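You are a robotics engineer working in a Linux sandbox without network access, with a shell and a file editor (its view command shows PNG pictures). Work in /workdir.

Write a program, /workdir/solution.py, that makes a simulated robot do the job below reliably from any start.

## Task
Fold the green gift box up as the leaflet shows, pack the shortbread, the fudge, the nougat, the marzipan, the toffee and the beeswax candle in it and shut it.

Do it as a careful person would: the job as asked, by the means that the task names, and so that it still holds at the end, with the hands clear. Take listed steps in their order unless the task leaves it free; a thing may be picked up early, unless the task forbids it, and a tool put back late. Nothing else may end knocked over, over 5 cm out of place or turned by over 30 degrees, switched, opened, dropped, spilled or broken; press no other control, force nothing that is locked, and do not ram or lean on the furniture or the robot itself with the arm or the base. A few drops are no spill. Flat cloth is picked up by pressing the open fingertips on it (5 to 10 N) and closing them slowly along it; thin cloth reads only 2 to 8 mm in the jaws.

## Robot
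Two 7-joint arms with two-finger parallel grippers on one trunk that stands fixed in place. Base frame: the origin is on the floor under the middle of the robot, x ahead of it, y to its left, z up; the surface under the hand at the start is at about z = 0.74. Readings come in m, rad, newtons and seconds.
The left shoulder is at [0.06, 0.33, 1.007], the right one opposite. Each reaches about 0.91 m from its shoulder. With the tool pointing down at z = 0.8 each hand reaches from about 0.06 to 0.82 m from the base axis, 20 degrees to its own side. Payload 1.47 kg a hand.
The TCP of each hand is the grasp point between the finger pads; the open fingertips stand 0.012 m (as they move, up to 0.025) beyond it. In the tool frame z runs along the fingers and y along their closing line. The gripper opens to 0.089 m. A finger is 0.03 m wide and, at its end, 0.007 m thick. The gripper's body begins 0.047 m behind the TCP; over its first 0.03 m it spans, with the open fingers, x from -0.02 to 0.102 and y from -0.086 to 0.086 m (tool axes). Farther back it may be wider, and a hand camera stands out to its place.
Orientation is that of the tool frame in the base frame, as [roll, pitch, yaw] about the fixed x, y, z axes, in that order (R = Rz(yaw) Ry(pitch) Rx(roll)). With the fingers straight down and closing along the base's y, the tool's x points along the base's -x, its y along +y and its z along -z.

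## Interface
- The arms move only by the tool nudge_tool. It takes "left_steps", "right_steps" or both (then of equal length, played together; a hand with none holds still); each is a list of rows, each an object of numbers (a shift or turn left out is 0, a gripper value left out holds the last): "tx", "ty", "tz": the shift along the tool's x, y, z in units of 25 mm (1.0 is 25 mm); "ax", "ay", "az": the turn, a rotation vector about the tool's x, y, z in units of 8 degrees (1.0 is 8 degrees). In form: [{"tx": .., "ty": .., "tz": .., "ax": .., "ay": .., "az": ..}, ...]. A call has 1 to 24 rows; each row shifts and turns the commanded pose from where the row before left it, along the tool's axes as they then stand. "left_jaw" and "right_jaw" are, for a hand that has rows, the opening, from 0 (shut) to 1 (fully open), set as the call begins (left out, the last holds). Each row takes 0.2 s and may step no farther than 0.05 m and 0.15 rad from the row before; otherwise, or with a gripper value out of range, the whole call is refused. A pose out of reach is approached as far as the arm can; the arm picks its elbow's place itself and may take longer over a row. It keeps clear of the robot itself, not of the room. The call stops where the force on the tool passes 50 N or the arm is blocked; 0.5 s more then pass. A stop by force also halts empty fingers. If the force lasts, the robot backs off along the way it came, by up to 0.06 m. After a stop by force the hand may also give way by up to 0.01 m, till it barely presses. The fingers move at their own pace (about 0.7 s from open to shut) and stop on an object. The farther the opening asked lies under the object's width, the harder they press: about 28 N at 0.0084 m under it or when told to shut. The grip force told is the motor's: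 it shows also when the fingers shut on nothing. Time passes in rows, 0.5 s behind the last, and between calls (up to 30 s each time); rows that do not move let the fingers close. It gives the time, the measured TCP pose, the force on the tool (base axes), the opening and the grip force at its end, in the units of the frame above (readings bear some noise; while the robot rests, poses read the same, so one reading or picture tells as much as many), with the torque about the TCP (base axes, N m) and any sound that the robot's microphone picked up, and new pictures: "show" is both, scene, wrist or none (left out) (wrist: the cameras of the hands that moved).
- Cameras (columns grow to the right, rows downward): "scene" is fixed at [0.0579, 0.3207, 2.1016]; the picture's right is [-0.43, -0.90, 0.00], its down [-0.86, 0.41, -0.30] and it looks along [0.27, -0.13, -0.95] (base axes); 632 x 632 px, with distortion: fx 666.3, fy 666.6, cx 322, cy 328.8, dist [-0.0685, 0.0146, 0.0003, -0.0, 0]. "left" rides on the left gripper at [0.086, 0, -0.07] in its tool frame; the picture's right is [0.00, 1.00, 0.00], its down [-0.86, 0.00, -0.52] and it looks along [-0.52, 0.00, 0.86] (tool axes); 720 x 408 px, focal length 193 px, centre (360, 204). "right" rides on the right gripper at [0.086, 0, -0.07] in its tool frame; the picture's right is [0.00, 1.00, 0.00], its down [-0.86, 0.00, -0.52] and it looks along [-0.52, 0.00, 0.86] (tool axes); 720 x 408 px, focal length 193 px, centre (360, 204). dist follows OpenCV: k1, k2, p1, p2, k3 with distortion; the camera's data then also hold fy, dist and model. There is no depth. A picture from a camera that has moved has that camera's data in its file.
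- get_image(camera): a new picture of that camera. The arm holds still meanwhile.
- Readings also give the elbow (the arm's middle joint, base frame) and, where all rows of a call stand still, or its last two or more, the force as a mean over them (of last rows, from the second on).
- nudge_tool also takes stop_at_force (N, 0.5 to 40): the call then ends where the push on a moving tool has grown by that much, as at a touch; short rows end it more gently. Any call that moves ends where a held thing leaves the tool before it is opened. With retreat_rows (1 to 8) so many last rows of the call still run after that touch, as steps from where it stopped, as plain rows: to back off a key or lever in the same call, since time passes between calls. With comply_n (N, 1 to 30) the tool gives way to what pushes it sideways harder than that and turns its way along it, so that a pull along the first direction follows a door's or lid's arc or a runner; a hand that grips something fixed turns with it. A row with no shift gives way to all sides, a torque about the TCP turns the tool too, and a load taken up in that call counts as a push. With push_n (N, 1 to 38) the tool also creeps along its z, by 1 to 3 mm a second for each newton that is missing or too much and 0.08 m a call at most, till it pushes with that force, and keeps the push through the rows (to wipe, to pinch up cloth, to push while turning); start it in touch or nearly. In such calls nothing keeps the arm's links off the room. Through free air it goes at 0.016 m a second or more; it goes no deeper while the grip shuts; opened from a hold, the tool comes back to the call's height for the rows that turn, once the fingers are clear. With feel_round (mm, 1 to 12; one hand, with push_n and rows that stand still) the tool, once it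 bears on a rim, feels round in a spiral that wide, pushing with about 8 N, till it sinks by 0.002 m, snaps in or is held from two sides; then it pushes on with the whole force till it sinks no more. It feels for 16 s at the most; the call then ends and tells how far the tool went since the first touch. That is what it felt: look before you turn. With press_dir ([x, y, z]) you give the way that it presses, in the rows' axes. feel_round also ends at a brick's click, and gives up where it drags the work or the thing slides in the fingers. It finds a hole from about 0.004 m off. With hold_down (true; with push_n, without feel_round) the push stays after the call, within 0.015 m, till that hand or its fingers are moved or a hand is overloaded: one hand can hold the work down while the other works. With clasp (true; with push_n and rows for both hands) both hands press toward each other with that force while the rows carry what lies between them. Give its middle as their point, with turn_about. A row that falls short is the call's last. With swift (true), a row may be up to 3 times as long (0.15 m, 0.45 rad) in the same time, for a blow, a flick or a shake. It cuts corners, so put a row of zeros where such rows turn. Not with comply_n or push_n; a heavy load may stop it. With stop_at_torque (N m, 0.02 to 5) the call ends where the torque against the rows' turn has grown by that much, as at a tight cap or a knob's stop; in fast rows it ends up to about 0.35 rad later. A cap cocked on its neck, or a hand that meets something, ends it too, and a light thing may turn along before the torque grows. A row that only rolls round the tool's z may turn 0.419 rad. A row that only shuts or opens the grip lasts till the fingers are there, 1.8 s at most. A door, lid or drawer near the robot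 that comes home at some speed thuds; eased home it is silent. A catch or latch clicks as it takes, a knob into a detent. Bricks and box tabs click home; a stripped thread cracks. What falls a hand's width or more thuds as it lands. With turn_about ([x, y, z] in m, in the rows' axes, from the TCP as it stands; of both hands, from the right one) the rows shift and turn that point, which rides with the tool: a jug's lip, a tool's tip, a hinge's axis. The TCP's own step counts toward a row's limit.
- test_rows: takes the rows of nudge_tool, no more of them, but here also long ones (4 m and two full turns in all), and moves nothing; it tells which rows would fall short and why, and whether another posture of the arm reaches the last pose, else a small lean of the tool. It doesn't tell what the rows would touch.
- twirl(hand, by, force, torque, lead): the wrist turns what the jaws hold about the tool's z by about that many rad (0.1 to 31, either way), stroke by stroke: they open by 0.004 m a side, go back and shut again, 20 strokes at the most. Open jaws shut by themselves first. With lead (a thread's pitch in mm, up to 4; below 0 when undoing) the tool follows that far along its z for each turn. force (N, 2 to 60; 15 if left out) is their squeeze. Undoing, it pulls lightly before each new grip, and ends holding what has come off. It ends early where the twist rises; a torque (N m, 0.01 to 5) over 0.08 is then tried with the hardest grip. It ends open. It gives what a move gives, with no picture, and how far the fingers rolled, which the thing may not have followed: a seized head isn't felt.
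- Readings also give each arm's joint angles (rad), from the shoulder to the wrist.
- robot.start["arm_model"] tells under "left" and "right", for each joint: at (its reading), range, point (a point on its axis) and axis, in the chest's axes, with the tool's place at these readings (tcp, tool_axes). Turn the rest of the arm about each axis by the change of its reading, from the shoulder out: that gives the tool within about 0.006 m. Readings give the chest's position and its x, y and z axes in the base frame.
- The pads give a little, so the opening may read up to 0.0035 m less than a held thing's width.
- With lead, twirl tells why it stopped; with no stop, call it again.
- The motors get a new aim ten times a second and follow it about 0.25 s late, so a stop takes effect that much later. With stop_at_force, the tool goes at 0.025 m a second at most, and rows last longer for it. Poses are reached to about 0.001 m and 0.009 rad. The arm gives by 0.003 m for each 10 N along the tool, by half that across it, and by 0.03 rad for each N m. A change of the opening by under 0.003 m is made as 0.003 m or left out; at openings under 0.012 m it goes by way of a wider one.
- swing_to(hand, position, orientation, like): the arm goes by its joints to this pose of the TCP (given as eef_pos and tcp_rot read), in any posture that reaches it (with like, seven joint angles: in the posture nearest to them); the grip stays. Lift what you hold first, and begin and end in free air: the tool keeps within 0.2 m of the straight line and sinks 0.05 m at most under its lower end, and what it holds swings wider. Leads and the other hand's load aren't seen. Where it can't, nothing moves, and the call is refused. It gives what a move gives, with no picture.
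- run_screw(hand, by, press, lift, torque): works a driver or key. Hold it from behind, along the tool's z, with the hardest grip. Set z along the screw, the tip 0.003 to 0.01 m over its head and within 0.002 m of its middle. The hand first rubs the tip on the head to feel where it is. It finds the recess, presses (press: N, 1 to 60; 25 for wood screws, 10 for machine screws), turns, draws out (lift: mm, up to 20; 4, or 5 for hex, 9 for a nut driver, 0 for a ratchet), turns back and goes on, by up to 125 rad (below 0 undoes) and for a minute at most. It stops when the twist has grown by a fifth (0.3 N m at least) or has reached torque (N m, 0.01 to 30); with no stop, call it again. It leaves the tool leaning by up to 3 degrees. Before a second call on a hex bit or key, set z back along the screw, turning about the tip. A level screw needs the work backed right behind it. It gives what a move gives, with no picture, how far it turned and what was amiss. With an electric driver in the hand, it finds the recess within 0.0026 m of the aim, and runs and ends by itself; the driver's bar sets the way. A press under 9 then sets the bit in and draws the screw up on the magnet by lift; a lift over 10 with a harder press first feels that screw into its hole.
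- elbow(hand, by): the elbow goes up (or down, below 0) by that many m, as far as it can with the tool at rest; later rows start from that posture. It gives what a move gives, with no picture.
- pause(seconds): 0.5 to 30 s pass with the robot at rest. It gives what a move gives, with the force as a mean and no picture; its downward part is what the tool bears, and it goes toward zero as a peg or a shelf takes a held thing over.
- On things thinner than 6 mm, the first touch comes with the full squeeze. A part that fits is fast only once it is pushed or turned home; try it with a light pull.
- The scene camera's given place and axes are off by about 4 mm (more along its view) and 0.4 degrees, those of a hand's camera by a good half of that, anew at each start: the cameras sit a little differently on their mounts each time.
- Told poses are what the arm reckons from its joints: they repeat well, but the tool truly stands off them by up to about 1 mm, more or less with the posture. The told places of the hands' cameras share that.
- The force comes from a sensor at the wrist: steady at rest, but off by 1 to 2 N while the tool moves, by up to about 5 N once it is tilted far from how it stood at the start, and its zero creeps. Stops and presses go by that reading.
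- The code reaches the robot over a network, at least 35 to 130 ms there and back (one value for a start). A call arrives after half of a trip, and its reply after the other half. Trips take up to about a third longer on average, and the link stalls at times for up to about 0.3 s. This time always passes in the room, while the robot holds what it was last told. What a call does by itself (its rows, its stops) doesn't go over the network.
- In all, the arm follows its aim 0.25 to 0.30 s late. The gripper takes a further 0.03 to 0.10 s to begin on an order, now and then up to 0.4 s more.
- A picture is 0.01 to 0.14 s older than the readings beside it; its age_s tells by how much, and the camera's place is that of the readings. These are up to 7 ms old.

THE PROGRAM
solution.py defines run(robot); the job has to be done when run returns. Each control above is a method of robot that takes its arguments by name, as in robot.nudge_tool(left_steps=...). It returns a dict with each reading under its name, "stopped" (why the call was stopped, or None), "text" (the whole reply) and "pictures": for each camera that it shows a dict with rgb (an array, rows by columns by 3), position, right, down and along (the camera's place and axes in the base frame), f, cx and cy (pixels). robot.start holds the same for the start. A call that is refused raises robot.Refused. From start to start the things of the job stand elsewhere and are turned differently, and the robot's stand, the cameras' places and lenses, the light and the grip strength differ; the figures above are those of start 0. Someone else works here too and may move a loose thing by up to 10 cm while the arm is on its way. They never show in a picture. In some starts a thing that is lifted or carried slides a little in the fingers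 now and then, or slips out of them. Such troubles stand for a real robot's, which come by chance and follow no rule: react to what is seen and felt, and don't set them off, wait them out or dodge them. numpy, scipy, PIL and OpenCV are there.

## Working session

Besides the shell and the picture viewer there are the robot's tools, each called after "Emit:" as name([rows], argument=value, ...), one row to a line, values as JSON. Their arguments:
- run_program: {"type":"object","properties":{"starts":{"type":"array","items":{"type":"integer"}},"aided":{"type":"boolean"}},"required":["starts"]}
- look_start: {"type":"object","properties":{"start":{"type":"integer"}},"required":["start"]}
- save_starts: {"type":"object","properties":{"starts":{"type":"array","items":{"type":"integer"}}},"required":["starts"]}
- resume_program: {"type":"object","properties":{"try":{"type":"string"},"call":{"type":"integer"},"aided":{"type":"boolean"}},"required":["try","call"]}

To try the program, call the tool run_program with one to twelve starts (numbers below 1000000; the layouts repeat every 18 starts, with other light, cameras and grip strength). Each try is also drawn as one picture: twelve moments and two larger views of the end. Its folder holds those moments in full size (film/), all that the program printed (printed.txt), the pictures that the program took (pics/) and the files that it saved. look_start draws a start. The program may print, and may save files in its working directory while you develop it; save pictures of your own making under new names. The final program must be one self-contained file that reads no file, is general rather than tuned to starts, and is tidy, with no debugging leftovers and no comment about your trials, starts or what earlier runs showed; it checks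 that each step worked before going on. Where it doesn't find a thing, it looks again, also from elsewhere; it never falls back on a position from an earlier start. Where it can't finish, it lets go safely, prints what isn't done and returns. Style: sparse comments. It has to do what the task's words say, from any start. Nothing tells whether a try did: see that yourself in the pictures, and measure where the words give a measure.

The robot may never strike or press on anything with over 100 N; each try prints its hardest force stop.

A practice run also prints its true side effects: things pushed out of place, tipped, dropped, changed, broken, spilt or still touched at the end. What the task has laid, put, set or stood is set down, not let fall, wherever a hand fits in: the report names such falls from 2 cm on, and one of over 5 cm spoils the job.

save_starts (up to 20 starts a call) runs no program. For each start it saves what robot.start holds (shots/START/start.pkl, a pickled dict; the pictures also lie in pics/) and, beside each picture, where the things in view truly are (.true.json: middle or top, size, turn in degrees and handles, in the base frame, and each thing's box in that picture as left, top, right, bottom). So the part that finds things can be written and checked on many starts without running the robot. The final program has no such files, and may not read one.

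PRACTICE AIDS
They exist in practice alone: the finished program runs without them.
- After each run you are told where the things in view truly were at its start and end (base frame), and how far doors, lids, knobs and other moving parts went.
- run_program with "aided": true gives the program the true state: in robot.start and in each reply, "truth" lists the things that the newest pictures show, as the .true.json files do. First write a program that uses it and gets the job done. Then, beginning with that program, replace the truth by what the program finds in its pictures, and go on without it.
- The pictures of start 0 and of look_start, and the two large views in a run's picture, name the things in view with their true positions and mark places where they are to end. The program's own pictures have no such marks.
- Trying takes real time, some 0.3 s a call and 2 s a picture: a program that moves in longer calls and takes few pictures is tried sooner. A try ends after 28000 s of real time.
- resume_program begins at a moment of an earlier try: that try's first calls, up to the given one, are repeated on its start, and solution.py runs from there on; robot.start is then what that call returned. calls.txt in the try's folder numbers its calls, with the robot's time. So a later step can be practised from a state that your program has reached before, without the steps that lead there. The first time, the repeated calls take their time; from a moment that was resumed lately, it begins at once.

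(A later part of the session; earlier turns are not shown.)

View /workdir/pics/m0.png

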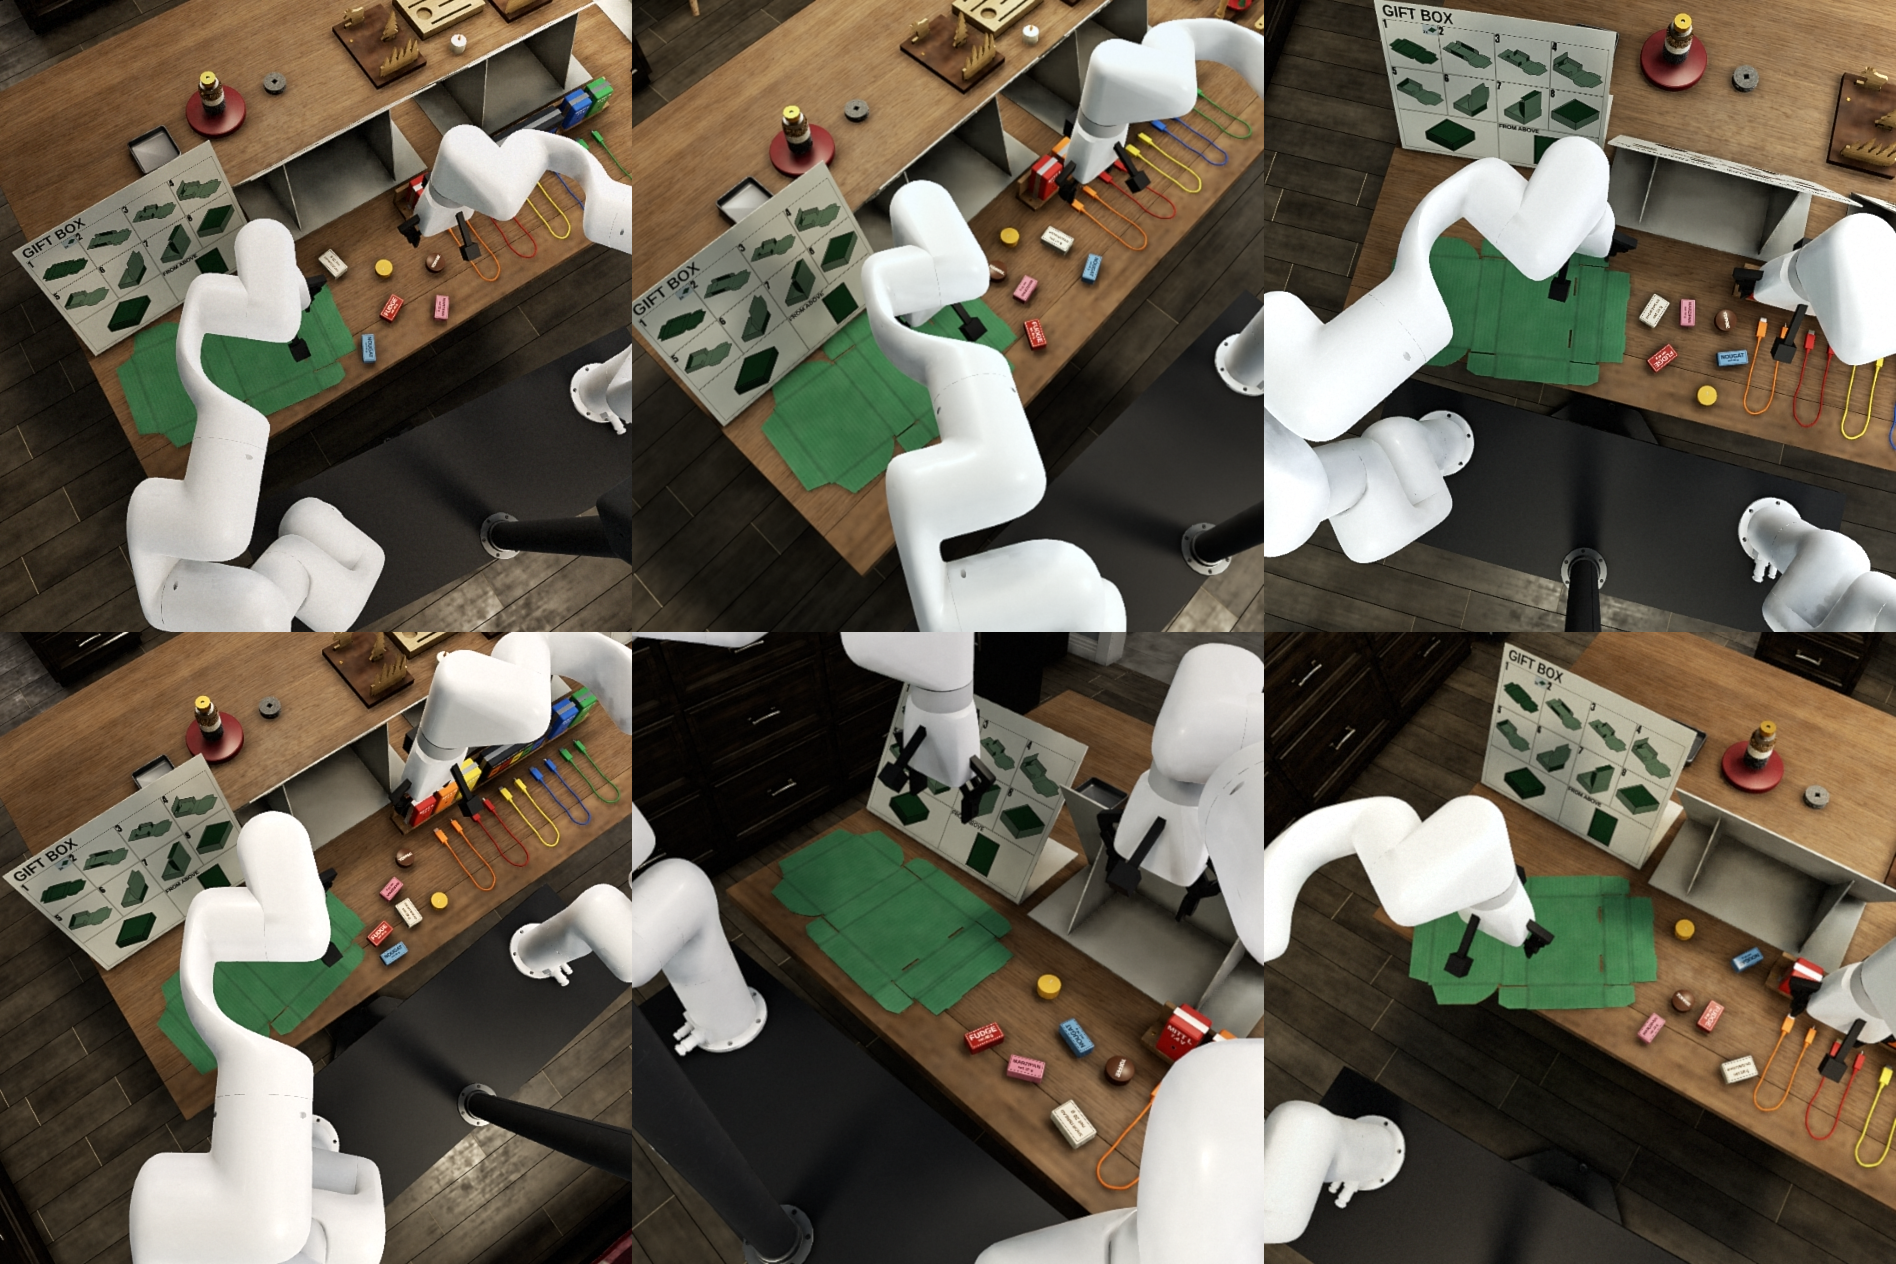

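View /workdir/pics/m1.png

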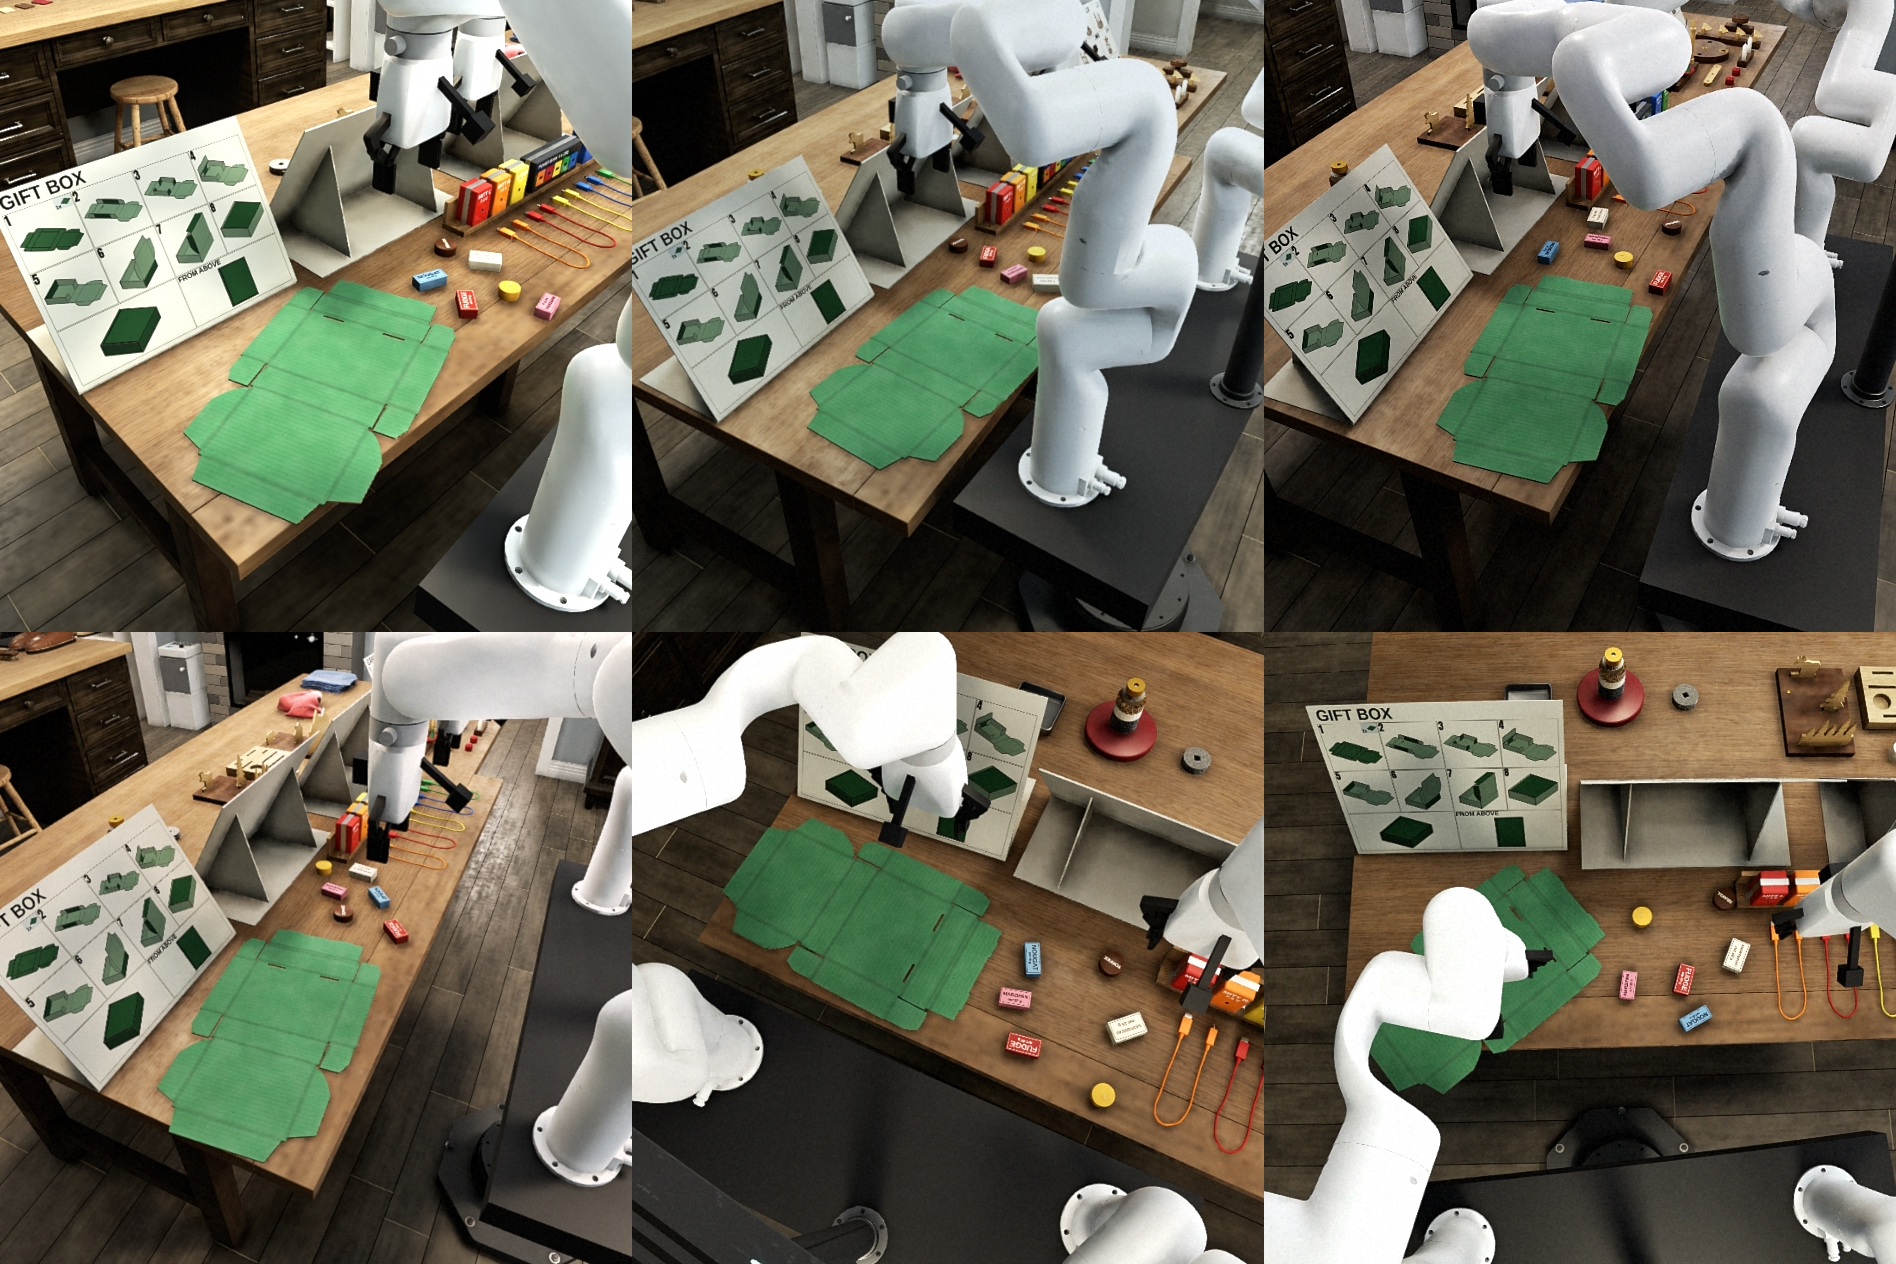

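View /workdir/pics/m2.png

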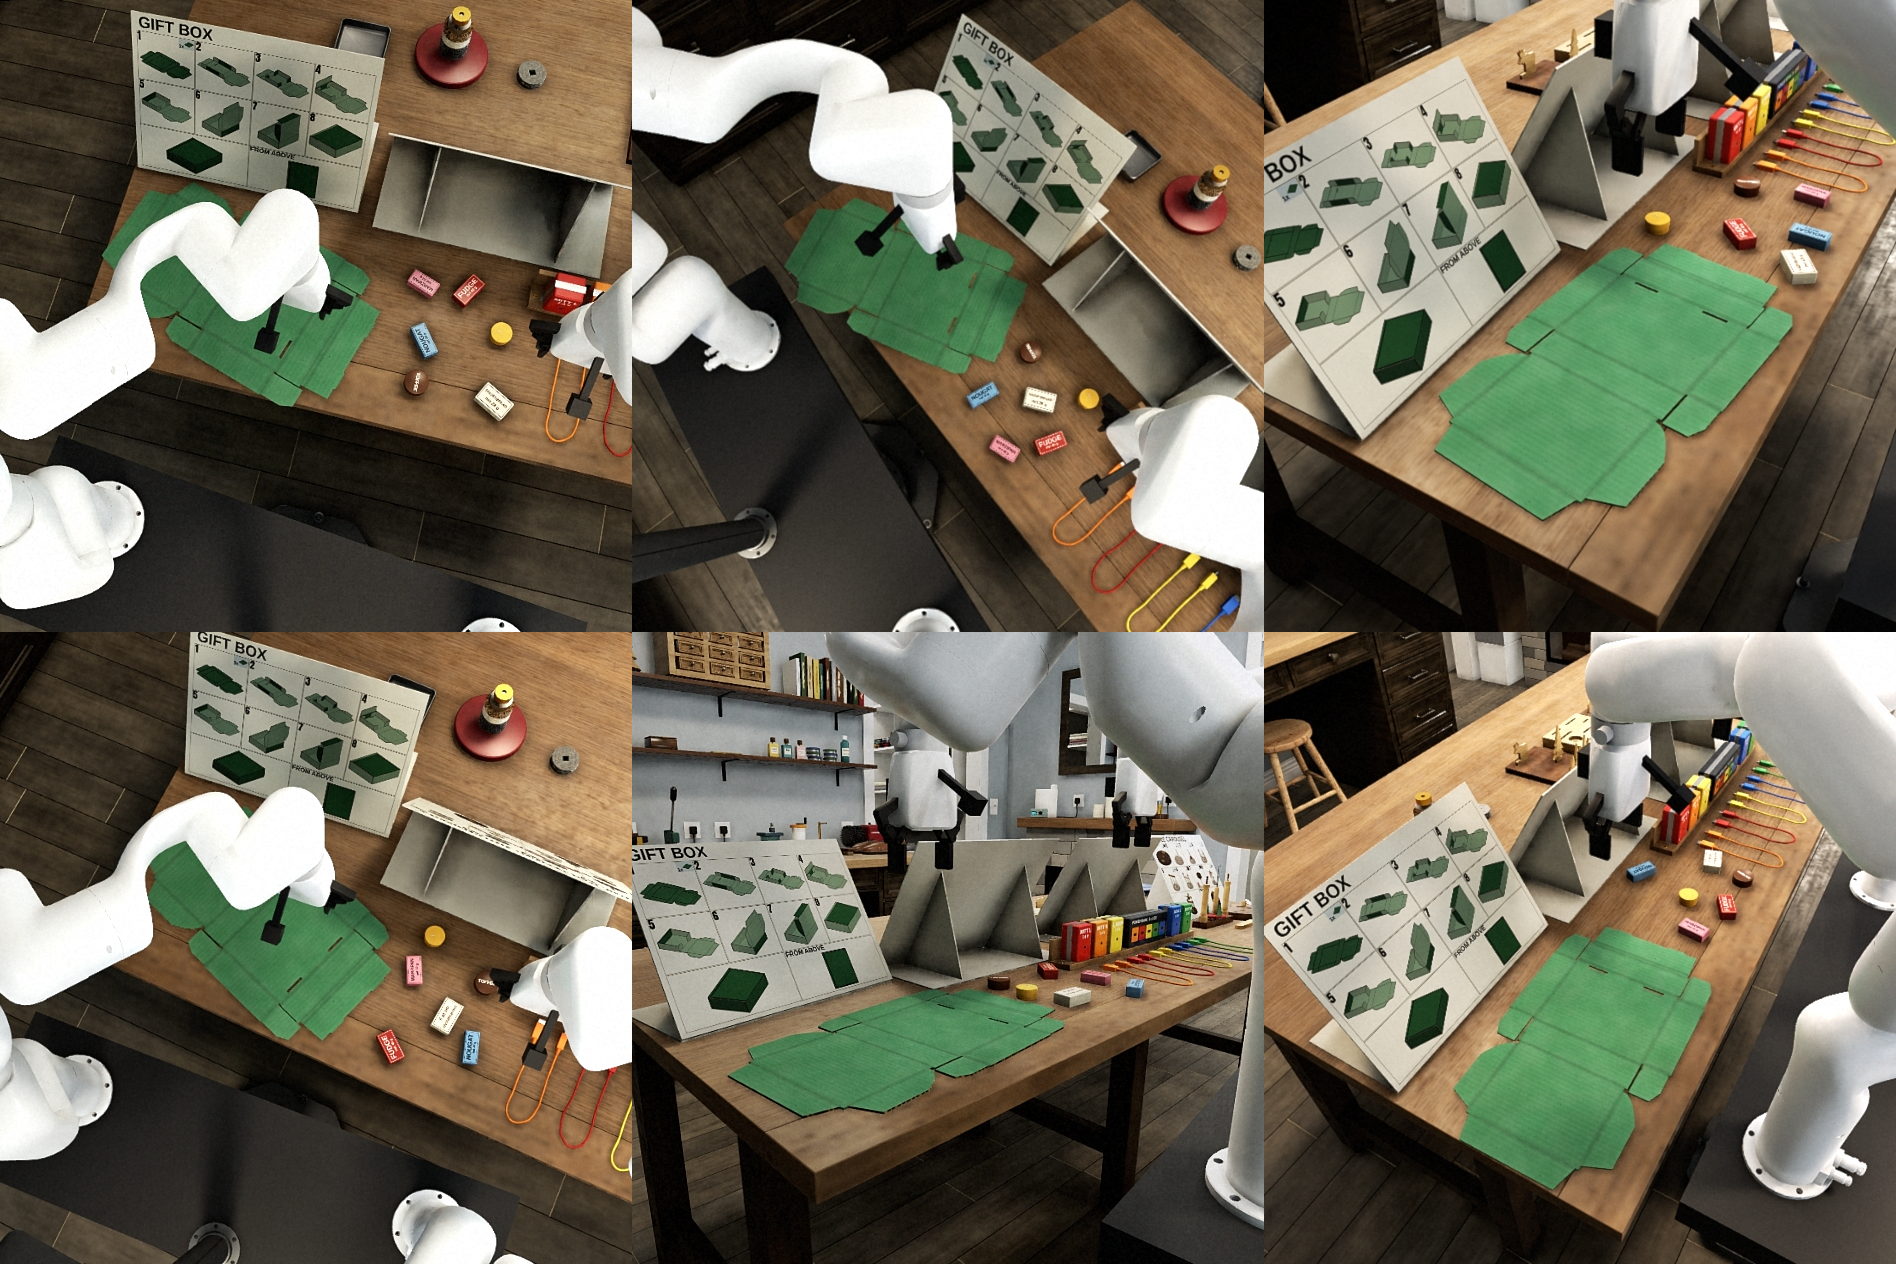

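```bash
cd /workdir; python3 -c "
import json,pickle
for i in range(18):
    T={}
    for c in ['scene','left','right']:
        for t in json.load(open(f'shots/{i}/pics/000_{c}.true.json'))['things']: T[t['name']]=t
    b=T['green gift box']; s=pickle.load(open(f'shots/{i}/start.pkl','rb'))
    print(i,b['centre'],b['size'],b['yaw'],T['green gift box inside']['size'],'L',s['left_eef_pos'],'R',s['right_eef_pos'], s['chest position'])
    print('    ',[(n[:4],T[n]['centre'][:2],T[n]['size']) for n in ['shortbread','fudge','nougat','marzipan','toffee','beeswax candle'] if n in T])
    print('    ',[n for n in T if n.startswith('green gift')])
"
```

```text
0 [0.46, 0.267, 0.741] [0.193, 0.153, 0.003] -1.0 [0.166, 0.116] L [0.3963, 0.2393, 1.0814] R [0.4516, -0.1005, 0.9976] [0.0001, -0.0001, 1.0069]
     [('shor', [0.56, 0.055], [0.058, 0.036, 0.02]), ('fudg', [0.412, -0.015], [0.056, 0.03, 0.02]), ('noug', [0.354, 0.07], [0.058, 0.026, 0.02]), ('marz', [0.368, -0.113], [0.052, 0.028, 0.019]), ('toff', [0.466, -0.151], [0.043, 0.043, 0.019]), ('bees', [0.502, -0.041], [0.038, 0.038, 0.021])]
     ['green gift box', 'green gift box inside', 'green gift box inner wall', 'green gift box left side', 'green gift box wall top', 'green gift box left front ear']
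1 [0.505, 0.124, 0.741] [0.193, 0.153, 0.003] -3.0 [0.166, 0.116] L [0.4412, 0.1403, 1.0581] R [0.4612, -0.2405, 1.0156] [-0.0, -0.0, 1.0071]
     [('shor', [0.5, -0.26], [0.058, 0.036, 0.02]), ('fudg', [0.384, -0.073], [0.056, 0.03, 0.02]), ('noug', [0.407, -0.262], [0.058, 0.026, 0.02]), ('marz', [0.466, -0.13], [0.052, 0.028, 0.019]), ('toff', [0.534, -0.118], [0.043, 0.043, 0.019]), ('bees', [0.572, -0.193], [0.038, 0.038, 0.021])]
     ['green gift box', 'green gift box inside', 'green gift box left side', 'green gift box left back ear', 'green gift box back wall', 'green gift box left front ear', 'green gift box front wall']
2 [0.363, 0.218, 0.741] [0.193, 0.153, 0.003] 9.0 [0.166, 0.116] L [0.4377, 0.1498, 1.0223] R [0.4339, -0.1613, 1.0236] [-0.0001, -0.0, 1.007]
     [('shor', [0.418, -0.008], [0.058, 0.036, 0.02]), ('fudg', [0.33, -0.045], [0.056, 0.03, 0.02]), ('noug', [0.365, -0.179], [0.058, 0.026, 0.02]), ('marz', [0.43, -0.073], [0.052, 0.028, 0.019]), ('toff', [0.435, -0.15], [0.043, 0.043, 0.019]), ('bees', [0.281, -0.147], [0.038, 0.038, 0.021])]
     ['green gift box', 'green gift box inside', 'green gift box right front ear', 'green gift box front wall', 'green gift box wall top', 'green gift box right side', 'green gift box inner wall']
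3 [0.421, 0.12, 0.741] [0.193, 0.153, 0.003] 6.0 [0.166, 0.116] L [0.379, 0.0964, 1.0589] R [0.4313, -0.2347, 1.0126] [-0.0001, -0.0001, 1.007]
     [('shor', [0.309, -0.157], [0.058, 0.036, 0.02]), ('fudg', [0.313, -0.075], [0.056, 0.03, 0.02]), ('noug', [0.259, -0.07], [0.058, 0.026, 0.02]), ('marz', [0.376, -0.163], [0.052, 0.028, 0.019]), ('toff', [0.414, -0.238], [0.043, 0.043, 0.019]), ('bees', [0.287, -0.229], [0.038, 0.038, 0.021])]
     ['green gift box', 'green gift box inside', 'green gift box left side', 'green gift box front wall', 'green gift box left front ear', 'green gift box inner wall']
4 [0.393, 0.248, 0.741] [0.193, 0.153, 0.003] -6.0 [0.166, 0.116] L [0.4244, 0.183, 1.0353] R [0.4434, -0.1327, 1.0476] [0.0001, -0.0001, 1.0072]
     [('shor', [0.273, -0.192], [0.058, 0.036, 0.02]), ('fudg', [0.299, -0.007], [0.056, 0.03, 0.02]), ('noug', [0.394, -0.115], [0.058, 0.026, 0.02]), ('marz', [0.299, -0.088], [0.052, 0.028, 0.019]), ('toff', [0.389, -0.196], [0.043, 0.043, 0.019]), ('bees', [0.446, -0.025], [0.038, 0.038, 0.021])]
     ['green gift box', 'green gift box inside', 'green gift box front wall', 'green gift box wall top', 'green gift box right front ear', 'green gift box inner wall', 'green gift box right side', 'green gift box left front ear']
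5 [0.581, 0.22, 0.741] [0.193, 0.153, 0.003] 29.0 [0.166, 0.116] L [0.451, 0.2424, 1.0111] R [0.555, -0.2354, 0.9966] [-0.0001, -0.0001, 1.0068]
     [('shor', [0.499, -0.187], [0.058, 0.036, 0.02]), ('fudg', [0.567, -0.1], [0.056, 0.03, 0.02]), ('noug', [0.707, -0.118], [0.058, 0.026, 0.02]), ('marz', [0.494, -0.011], [0.052, 0.028, 0.019]), ('toff', [0.571, -0.041], [0.043, 0.043, 0.019]), ('bees', [0.708, 0.018], [0.038, 0.038, 0.021])]
     ['green gift box', 'green gift box inside', 'green gift box left back ear', 'green gift box left side', 'green gift box back wall']
6 [0.477, 0.224, 0.741] [0.193, 0.153, 0.003] 16.0 [0.166, 0.116] L [0.4325, 0.1648, 1.0459] R [0.5551, -0.1935, 0.9785] [0.0001, -0.0, 1.007]
     [('shor', [0.45, -0.14], [0.058, 0.036, 0.02]), ('fudg', [0.403, -0.004], [0.056, 0.03, 0.02]), ('noug', [0.49, -0.02], [0.058, 0.026, 0.02]), ('marz', [0.298, -0.092], [0.052, 0.028, 0.019]), ('toff', [0.531, -0.13], [0.043, 0.043, 0.019]), ('bees', [0.369, -0.086], [0.038, 0.038, 0.021])]
     ['green gift box', 'green gift box inside', 'green gift box left side', 'green gift box front wall', 'green gift box left front ear']
7 [0.354, 0.166, 0.741] [0.193, 0.153, 0.003] -2.0 [0.166, 0.116] L [0.4408, 0.1404, 1.0459] R [0.4007, -0.2314, 1.0699] [0.0001, 0.0001, 1.007]
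     [('shor', [0.314, -0.097], [0.058, 0.036, 0.02]), ('fudg', [0.464, -0.114], [0.056, 0.03, 0.02]), ('noug', [0.28, -0.19], [0.058, 0.026, 0.02]), ('marz', [0.386, -0.088], [0.052, 0.028, 0.019]), ('toff', [0.544, -0.119], [0.043, 0.043, 0.019]), ('bees', [0.385, -0.18], [0.038, 0.038, 0.021])]
     ['green gift box', 'green gift box inside', 'green gift box right side', 'green gift box right front ear', 'green gift box front wall', 'green gift box right back ear', 'green gift box wall top', 'green gift box back wall']
8 [0.426, 0.052, 0.741] [0.193, 0.153, 0.003] 3.0 [0.166, 0.116] L [0.5103, 0.0185, 1.0447] R [0.4409, -0.3354, 0.9993] [-0.0, -0.0002, 1.0069]
     [('shor', [0.489, -0.342], [0.058, 0.036, 0.02]), ('fudg', [0.3, -0.162], [0.056, 0.03, 0.02]), ('noug', [0.543, -0.184], [0.058, 0.026, 0.02]), ('marz', [0.46, -0.255], [0.052, 0.028, 0.019]), ('toff', [0.328, -0.364], [0.043, 0.043, 0.019]), ('bees', [0.39, -0.208], [0.038, 0.038, 0.021])]
     ['green gift box', 'green gift box inside', 'green gift box right side', 'green gift box right front ear', 'green gift box front wall', 'green gift box wall top']
9 [0.57, 0.235, 0.741] [0.193, 0.153, 0.003] 6.0 [0.166, 0.116] L [0.4405, 0.142, 1.0543] R [0.4468, -0.2493, 1.044] [-0.0001, -0.0001, 1.0071]
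     [('shor', [0.588, -0.188], [0.058, 0.036, 0.02]), ('fudg', [0.45, -0.014], [0.056, 0.03, 0.02]), ('noug', [0.521, -0.112], [0.058, 0.026, 0.02]), ('marz', [0.621, -0.093], [0.052, 0.028, 0.019]), ('toff', [0.572, -0.027], [0.043, 0.043, 0.019]), ('bees', [0.679, -0.169], [0.038, 0.038, 0.021])]
     ['green gift box', 'green gift box inside', 'green gift box left front ear', 'green gift box left side', 'green gift box front wall', 'green gift box wall top']
10 [0.367, 0.178, 0.741] [0.193, 0.153, 0.003] -4.0 [0.166, 0.116] L [0.4454, 0.1251, 1.035] R [0.3848, -0.2572, 1.0625] [0.0002, -0.0001, 1.007]
     [('shor', [0.367, -0.261], [0.058, 0.036, 0.02]), ('fudg', [0.27, -0.115], [0.056, 0.03, 0.02]), ('noug', [0.416, -0.073], [0.058, 0.026, 0.02]), ('marz', [0.339, -0.072], [0.052, 0.028, 0.019]), ('toff', [0.464, -0.201], [0.043, 0.043, 0.019]), ('bees', [0.246, -0.261], [0.038, 0.038, 0.021])]
     ['green gift box', 'green gift box inside', 'green gift box right side', 'green gift box right front ear', 'green gift box front wall', 'green gift box wall top', 'green gift box inner wall', 'green gift box right back ear']
11 [0.569, 0.21, 0.741] [0.193, 0.153, 0.003] 34.0 [0.166, 0.116] L [0.4961, 0.1937, 0.9755] R [0.5127, -0.2855, 0.9869] [0.0001, -0.0, 1.007]
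     [('shor', [0.523, -0.231], [0.058, 0.036, 0.02]), ('fudg', [0.487, -0.125], [0.056, 0.03, 0.02]), ('noug', [0.412, -0.136], [0.058, 0.026, 0.02]), ('marz', [0.487, -0.019], [0.052, 0.028, 0.019]), ('toff', [0.637, -0.226], [0.043, 0.043, 0.019]), ('bees', [0.617, -0.061], [0.038, 0.038, 0.021])]
     ['green gift box', 'green gift box inside', 'green gift box left side', 'green gift box left back ear', 'green gift box back wall', 'green gift box left front ear', 'green gift box front wall']
12 [0.497, 0.208, 0.741] [0.193, 0.153, 0.003] -12.0 [0.166, 0.116] L [0.4442, 0.1312, 1.0094] R [0.4938, -0.2751, 1.0041] [0.0003, -0.0003, 1.0071]
     [('shor', [0.459, -0.217], [0.058, 0.036, 0.02]), ('fudg', [0.636, -0.121], [0.056, 0.03, 0.02]), ('noug', [0.522, -0.073], [0.058, 0.026, 0.02]), ('marz', [0.622, -0.041], [0.052, 0.028, 0.019]), ('toff', [0.447, -0.083], [0.043, 0.043, 0.019]), ('bees', [0.578, -0.196], [0.038, 0.038, 0.021])]
     ['green gift box', 'green gift box inside', 'green gift box front wall', 'green gift box wall top', 'green gift box inner wall', 'green gift box left front ear', 'green gift box left side']
13 [0.426, 0.218, 0.741] [0.193, 0.153, 0.003] 33.0 [0.166, 0.116] L [0.4199, 0.1944, 1.0183] R [0.4868, -0.2342, 0.9745] [0.0, -0.0, 1.0069]
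     [('shor', [0.474, -0.091], [0.058, 0.036, 0.02]), ('fudg', [0.443, -0.168], [0.056, 0.03, 0.02]), ('noug', [0.389, -0.022], [0.058, 0.026, 0.02]), ('marz', [0.366, -0.129], [0.052, 0.028, 0.019]), ('toff', [0.516, -0.004], [0.043, 0.043, 0.019]), ('bees', [0.554, -0.142], [0.038, 0.038, 0.021])]
     ['green gift box', 'green gift box inside', 'green gift box front wall', 'green gift box left side', 'green gift box wall top']
14 [0.477, 0.208, 0.741] [0.193, 0.153, 0.003] -7.0 [0.166, 0.116] L [0.4733, 0.2491, 1.0199] R [0.4193, -0.1978, 1.0112] [-0.0001, -0.0, 1.0072]
     [('shor', [0.353, -0.007], [0.058, 0.036, 0.02]), ('fudg', [0.455, -0.045], [0.056, 0.03, 0.02]), ('noug', [0.361, -0.09], [0.058, 0.026, 0.02]), ('marz', [0.393, -0.211], [0.052, 0.028, 0.019]), ('toff', [0.495, -0.186], [0.043, 0.043, 0.019]), ('bees', [0.574, -0.012], [0.038, 0.038, 0.021])]
     ['green gift box', 'green gift box inside', 'green gift box back wall', 'green gift box left side', 'green gift box left back ear', 'green gift box right side', 'green gift box front wall']
15 [0.452, 0.079, 0.741] [0.193, 0.153, 0.003] -24.0 [0.166, 0.116] L [0.4597, 0.0501, 1.0222] R [0.4216, -0.3302, 1.0281] [-0.0002, -0.0001, 1.0069]
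     [('shor', [0.416, -0.241], [0.058, 0.036, 0.02]), ('fudg', [0.328, -0.165], [0.056, 0.03, 0.02]), ('noug', [0.376, -0.299], [0.058, 0.026, 0.02]), ('marz', [0.474, -0.158], [0.052, 0.028, 0.019]), ('toff', [0.498, -0.289], [0.043, 0.043, 0.019]), ('bees', [0.548, -0.173], [0.038, 0.038, 0.021])]
     ['green gift box', 'green gift box inside', 'green gift box front wall', 'green gift box right side', 'green gift box wall top', 'green gift box back wall', 'green gift box right front ear']
16 [0.551, 0.208, 0.741] [0.193, 0.153, 0.003] 0.0 [0.166, 0.116] L [0.5849, 0.2174, 0.983] R [0.4737, -0.2497, 1.0089] [-0.0002, 0.0001, 1.007]
     [('shor', [0.464, -0.029], [0.058, 0.036, 0.02]), ('fudg', [0.589, -0.153], [0.056, 0.03, 0.02]), ('noug', [0.405, -0.154], [0.058, 0.026, 0.02]), ('marz', [0.493, -0.173], [0.052, 0.028, 0.019]), ('toff', [0.613, -0.02], [0.043, 0.043, 0.019]), ('bees', [0.538, 0.0], [0.038, 0.038, 0.021])]
     ['green gift box', 'green gift box inside', 'green gift box right side', 'green gift box back wall', 'green gift box front wall', 'green gift box right back ear', 'green gift box wall top']
17 [0.4, 0.229, 0.741] [0.193, 0.153, 0.003] 2.0 [0.166, 0.116] L [0.4421, 0.1372, 1.017] R [0.406, -0.222, 1.0576] [0.0001, 0.0001, 1.0071]
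     [('shor', [0.398, -0.234], [0.058, 0.036, 0.02]), ('fudg', [0.319, -0.107], [0.056, 0.03, 0.02]), ('noug', [0.514, -0.124], [0.058, 0.026, 0.02]), ('marz', [0.348, -0.012], [0.052, 0.028, 0.019]), ('toff', [0.322, -0.212], [0.043, 0.043, 0.019]), ('bees', [0.395, -0.095], [0.038, 0.038, 0.021])]
     ['green gift box', 'green gift box inside', 'green gift box front wall', 'green gift box wall top', 'green gift box inner wall', 'green gift box right front ear', 'green gift box right side', 'green gift box left front ear', 'green gift box left side']
```

```bash
cd /workdir; python3 -c "
from PIL import Image
a=Image.open('shots/14/pics/000_scene.png').crop((0,50,310,450)).resize((1085,1400),Image.LANCZOS); a.save('pics/leaf.png')
a=Image.open('shots/6/pics/000_scene.png').crop((0,110,470,540)).resize((1410,1290),Image.LANCZOS); a.save('pics/leaf2.png')
"
```

```text
(no output)
```

View /workdir/pics/leaf.png

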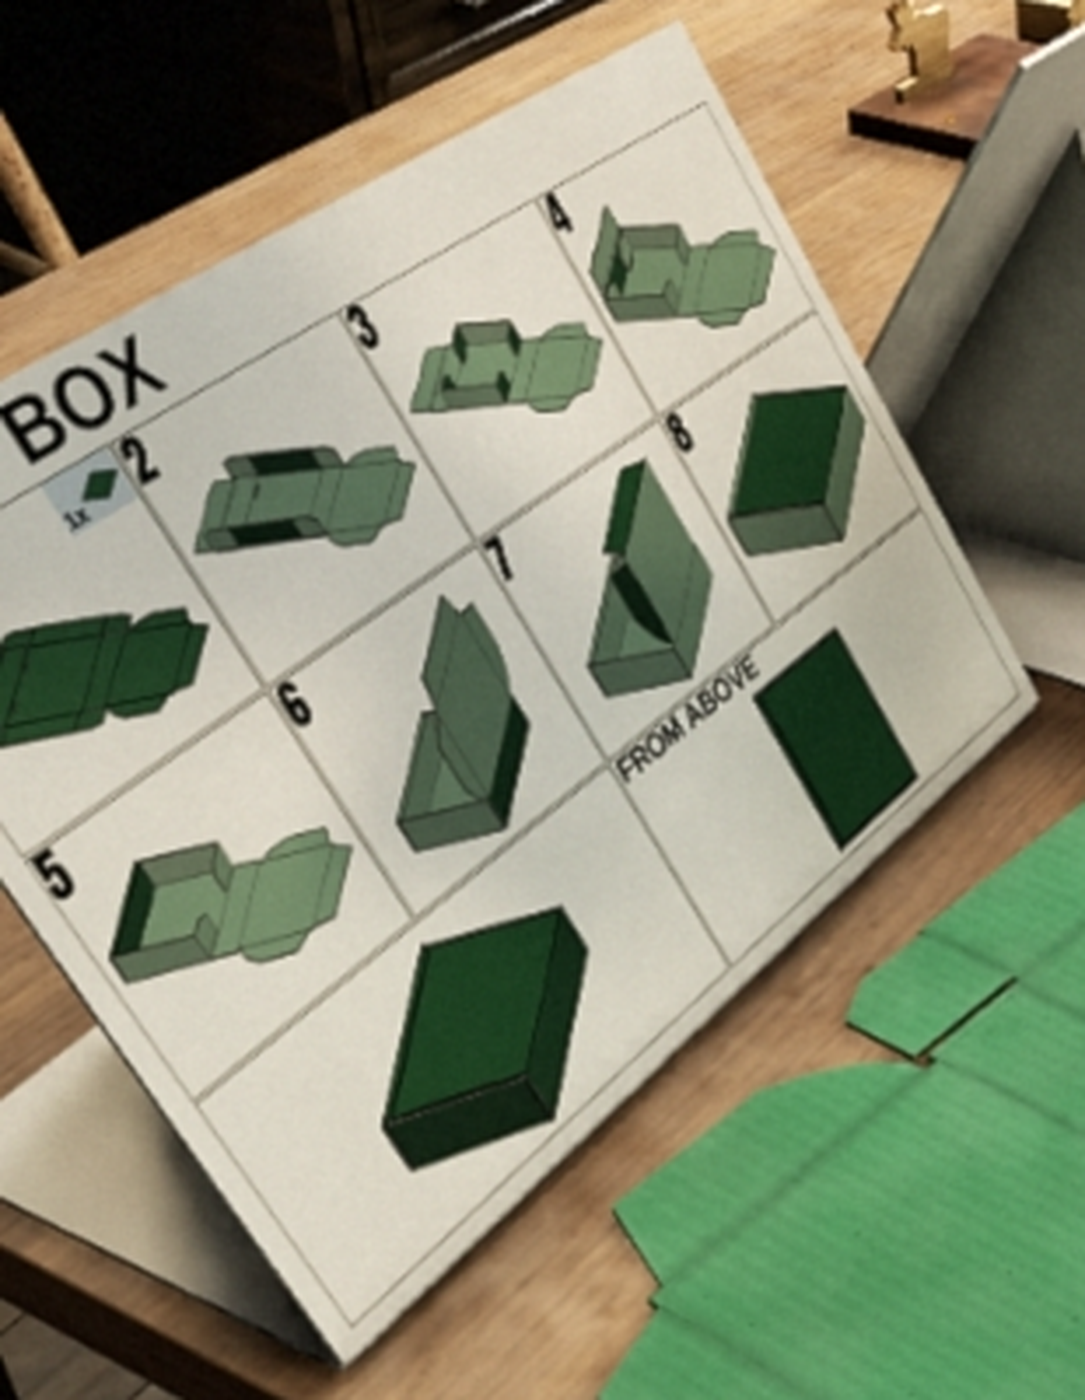

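View /workdir/pics/leaf2.png

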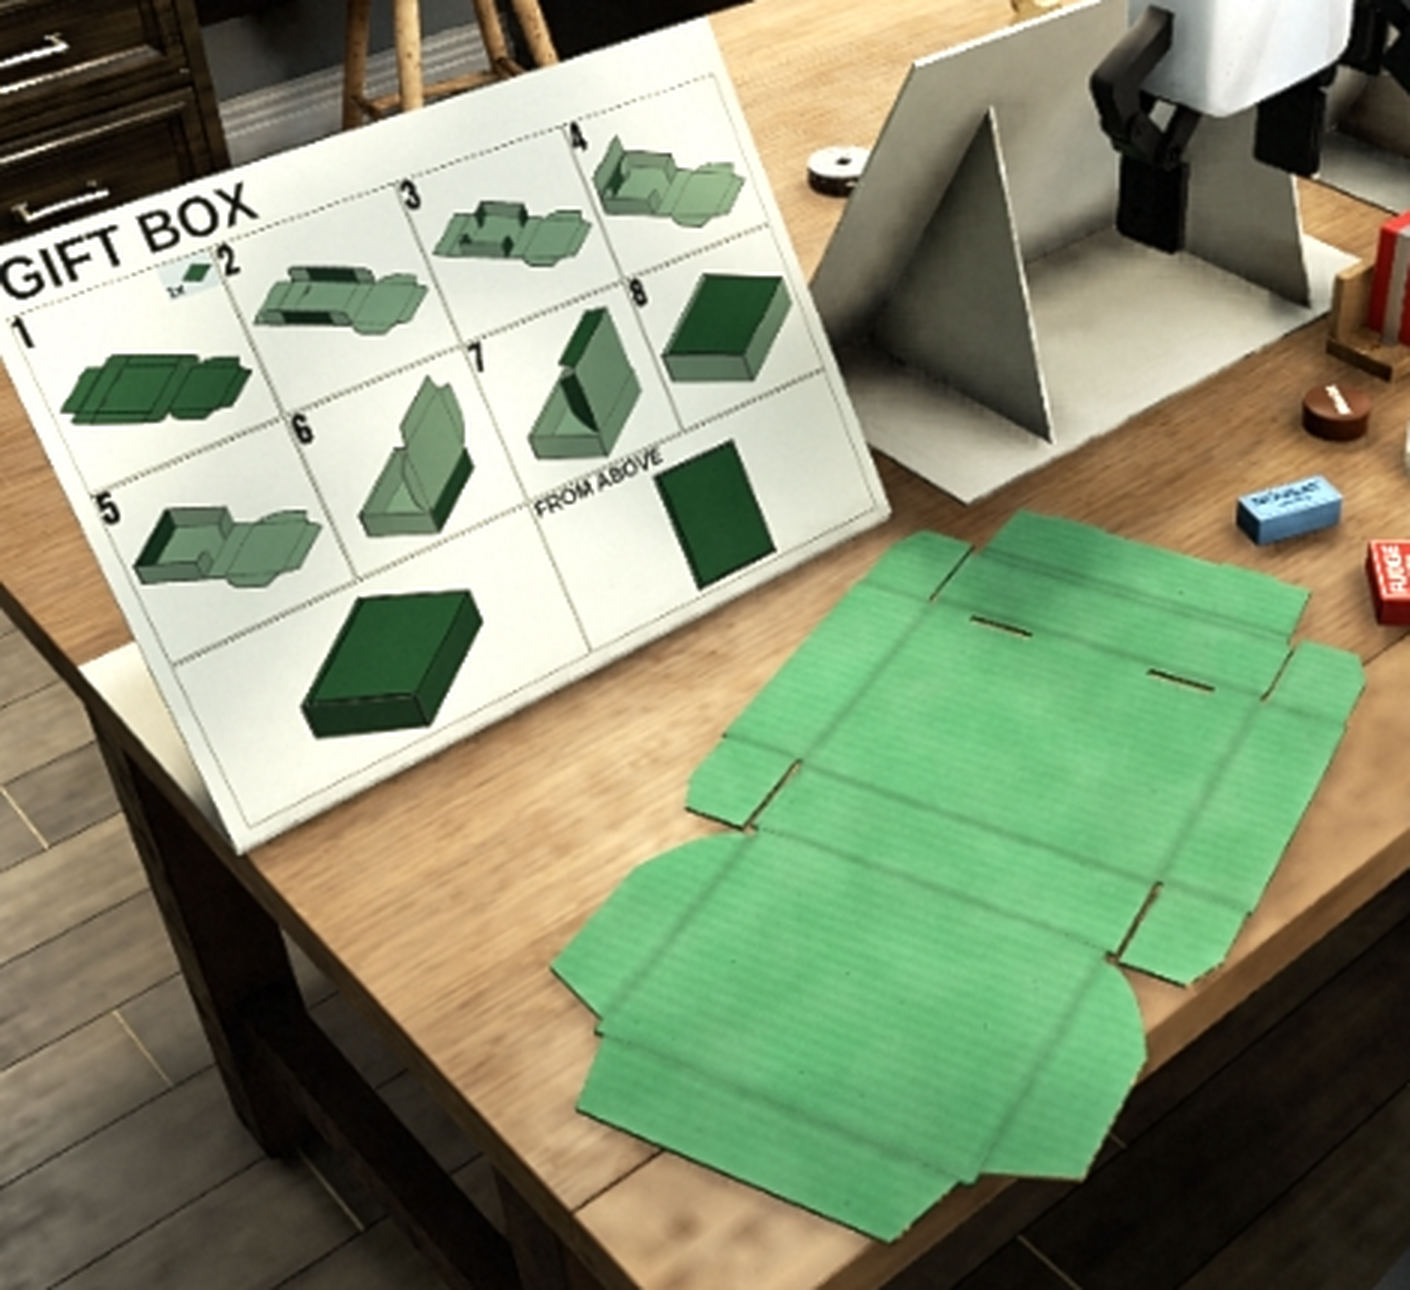

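```bash
cd /workdir; python3 -c "
import json,pickle,numpy as np,collections
P=collections.defaultdict(list)
for i in range(18):
    T={}
    for c in ['scene','left','right']:
        for t in json.load(open(f'shots/{i}/pics/000_{c}.true.json'))['things']: T[t['name']]=t
    b=T['green gift box']; a=np.radians(b['yaw']); R=np.array([[np.cos(a),np.sin(a),0],[-np.sin(a),np.cos(a),0],[0,0,1]]); c=np.array(b['centre'])
    for n,t in T.items():
        if 'pivot' in t and n.startswith('green'):
            P[n].append(np.r_[R@(np.array(t['centre'])-c),R@(np.array(t['pivot'])-c),R@np.array(t['axis']),R@(np.array(t.get('handles',[t['centre']])[0])-c), t['shut_open']])
np.set_printoptions(precision=4,suppress=True,linewidth=200)
for n,v in P.items(): print(n,len(v),np.mean(v,0))
"
```

```text
green gift box inner wall 7 [ 0.0006 -0.1552  0.      0.0004 -0.1316  0.     -1.0009 -0.0021  0.      0.0004 -0.1709  0.     90.      0.    ]
green gift box left side 11 [-0.1203  0.0001  0.     -0.0963 -0.0001  0.      0.0027  0.9998  0.     -0.1203  0.0001  0.     90.      0.    ]
green gift box wall top 12 [ 0.0004 -0.1283  0.      0.0004 -0.1247  0.     -1.0017 -0.0034  0.      0.0004 -0.1283  0.     90.      0.    ]
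green gift box left front ear 9 [-0.1203 -0.1026  0.     -0.1209 -0.0732  0.     -1.0004  0.0005  0.     -0.1109 -0.1254  0.     90.      0.    ]
green gift box left back ear 4 [-0.1197  0.1012  0.     -0.1204  0.074   0.      0.9996 -0.0077  0.     -0.11    0.1217  0.     90.      0.    ]
green gift box back wall 7 [ 0.0003  0.1008  0.      0.0001  0.0767  0.      1.0003 -0.001   0.      0.0003  0.1008  0.     90.      0.    ]
green gift box front wall 16 [ 0.0003 -0.101   0.      0.0002 -0.0768  0.     -1.0007 -0.0012  0.      0.0003 -0.101   0.     90.      0.    ]
green gift box right front ear 7 [ 0.1211 -0.1022  0.      0.1216 -0.073   0.     -1.0023 -0.0049  0.      0.1169 -0.1249  0.     90.      0.    ]
green gift box right side 9 [ 0.1209  0.0004  0.      0.0965  0.0003  0.      0.004  -1.0017  0.      0.1209  0.0004  0.     90.      0.    ]
green gift box right back ear 3 [ 0.1203  0.1003  0.      0.1212  0.0733  0.      1.001   0.0049  0.      0.1159  0.1212  0.     90.      0.    ]
```

Emit:
look_start(start=16)

```text
clock: 0.0
left_eef_pos: [0.5849, 0.2174, 0.983]
left_tcp_rot: [3.142, 0.0, -3.142]
left_ft_force: [0.1, 0.1, 0.0]
left_torque: [-0.02, 0.02, 0.0]
left_gripper_width: 0.0887
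left_finger_force: 0.0
left_joint angles: [2.262, -0.913, -1.522, 1.663, -0.913, 1.552, -2.347]
left_elbow: [0.2469, 0.4741, 1.188]
right_eef_pos: [0.4737, -0.2497, 1.0089]
right_tcp_rot: [3.141, 0.0, 3.138]
right_ft_force: [0.1, 0.1, 0.1]
right_torque: [-0.01, 0.01, 0.0]
right_gripper_width: 0.0887
right_finger_force: 0.1
right_joint angles: [1.62, -0.625, -1.152, 2.084, -0.574, 1.377, -2.466]
right_elbow: [0.1151, -0.481, 1.257]
chest position: [-0.0002, 0.0001, 1.007]
chest axes: [[1.0, -0.0003, 0.0], [0.0003, 1.0, 0.0], [0.0, 0.0, 1.0]]
pictures: runs/002_start16/pics/000_scene.png, runs/002_start16/pics/000_right.png, runs/002_start16/pics/000_left.png
```

```bash
cd /workdir; mkdir -p dev; cat > dev/vis.py <<'E'
import numpy as np, cv2, pickle, json
def project(cam,P):
    d=np.asarray(P,float)-np.asarray(cam['position'])
    x=d@np.asarray(cam['right']); y=d@np.asarray(cam['down']); z=d@np.asarray(cam['along'])
    x=x/z;y=y/z
    if cam.get('dist') is not None:
        k1,k2,p1,p2,k3=cam['dist']; r2=x*x+y*y; s=1+k1*r2+k2*r2**2+k3*r2**3
        x,y=x*s+2*p1*x*y+p2*(r2+2*x*x), y*s+p1*(r2+2*y*y)+2*p2*x*y
    return np.stack([cam['cx']+cam['f']*x,cam['cy']+cam.get('fy',cam['f'])*y],-1)
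def ortho(cam,c,yaw,xr,yr,res,z):
    xs=np.arange(xr[0],xr[1],res); ys=np.arange(yr[0],yr[1],res)
    Y,X=np.meshgrid(ys[::-1],xs[::-1])
    P=np.stack([c[0]+X*np.cos(yaw)-Y*np.sin(yaw),c[1]+X*np.sin(yaw)+Y*np.cos(yaw),np.full_like(X,z)],-1)
    uv=project(cam,P).astype(np.float32)
    return cv2.remap(cam['rgb'],uv[...,0],uv[...,1],cv2.INTER_CUBIC)
def truth(i):
    T={}
    for c in ['scene','left','right']:
        for t in json.load(open(f'/workdir/shots/{i}/pics/000_{c}.true.json'))['things']: T[t['name']]=t
    return T
def start(i): return pickle.load(open(f'/workdir/shots/{i}/start.pkl','rb'))
E
python3 -c "
import sys; sys.path.insert(0,'dev')
from vis import *
from PIL import Image
ims=[]
for i in [6,14]:
    b=truth(i)['green gift box']; s=start(i)
    im=ortho(s['pictures']['scene'],b['centre'],np.radians(b['yaw']),(-.17,.17),(-.22,.36),0.0004,0.743).copy()
    for k in range(-20,37,2):
        u=int((0.36-k*0.01)/0.0004); cv2.line(im,(u,0),(u,12),(255,255,255),1); cv2.putText(im,str(k),(u-8,26),0,0.4,(255,255,255))
    for k in range(-16,17,2):
        u=int((0.17-k*0.01)/0.0004); cv2.line(im,(0,u),(12,u),(255,255,255),1); cv2.putText(im,str(k),(14,u+4),0,0.4,(255,255,255))
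    ims.append(im)
Image.fromarray(np.vstack(ims)).save('pics/o.png')
"
```

```text
(no output)
```

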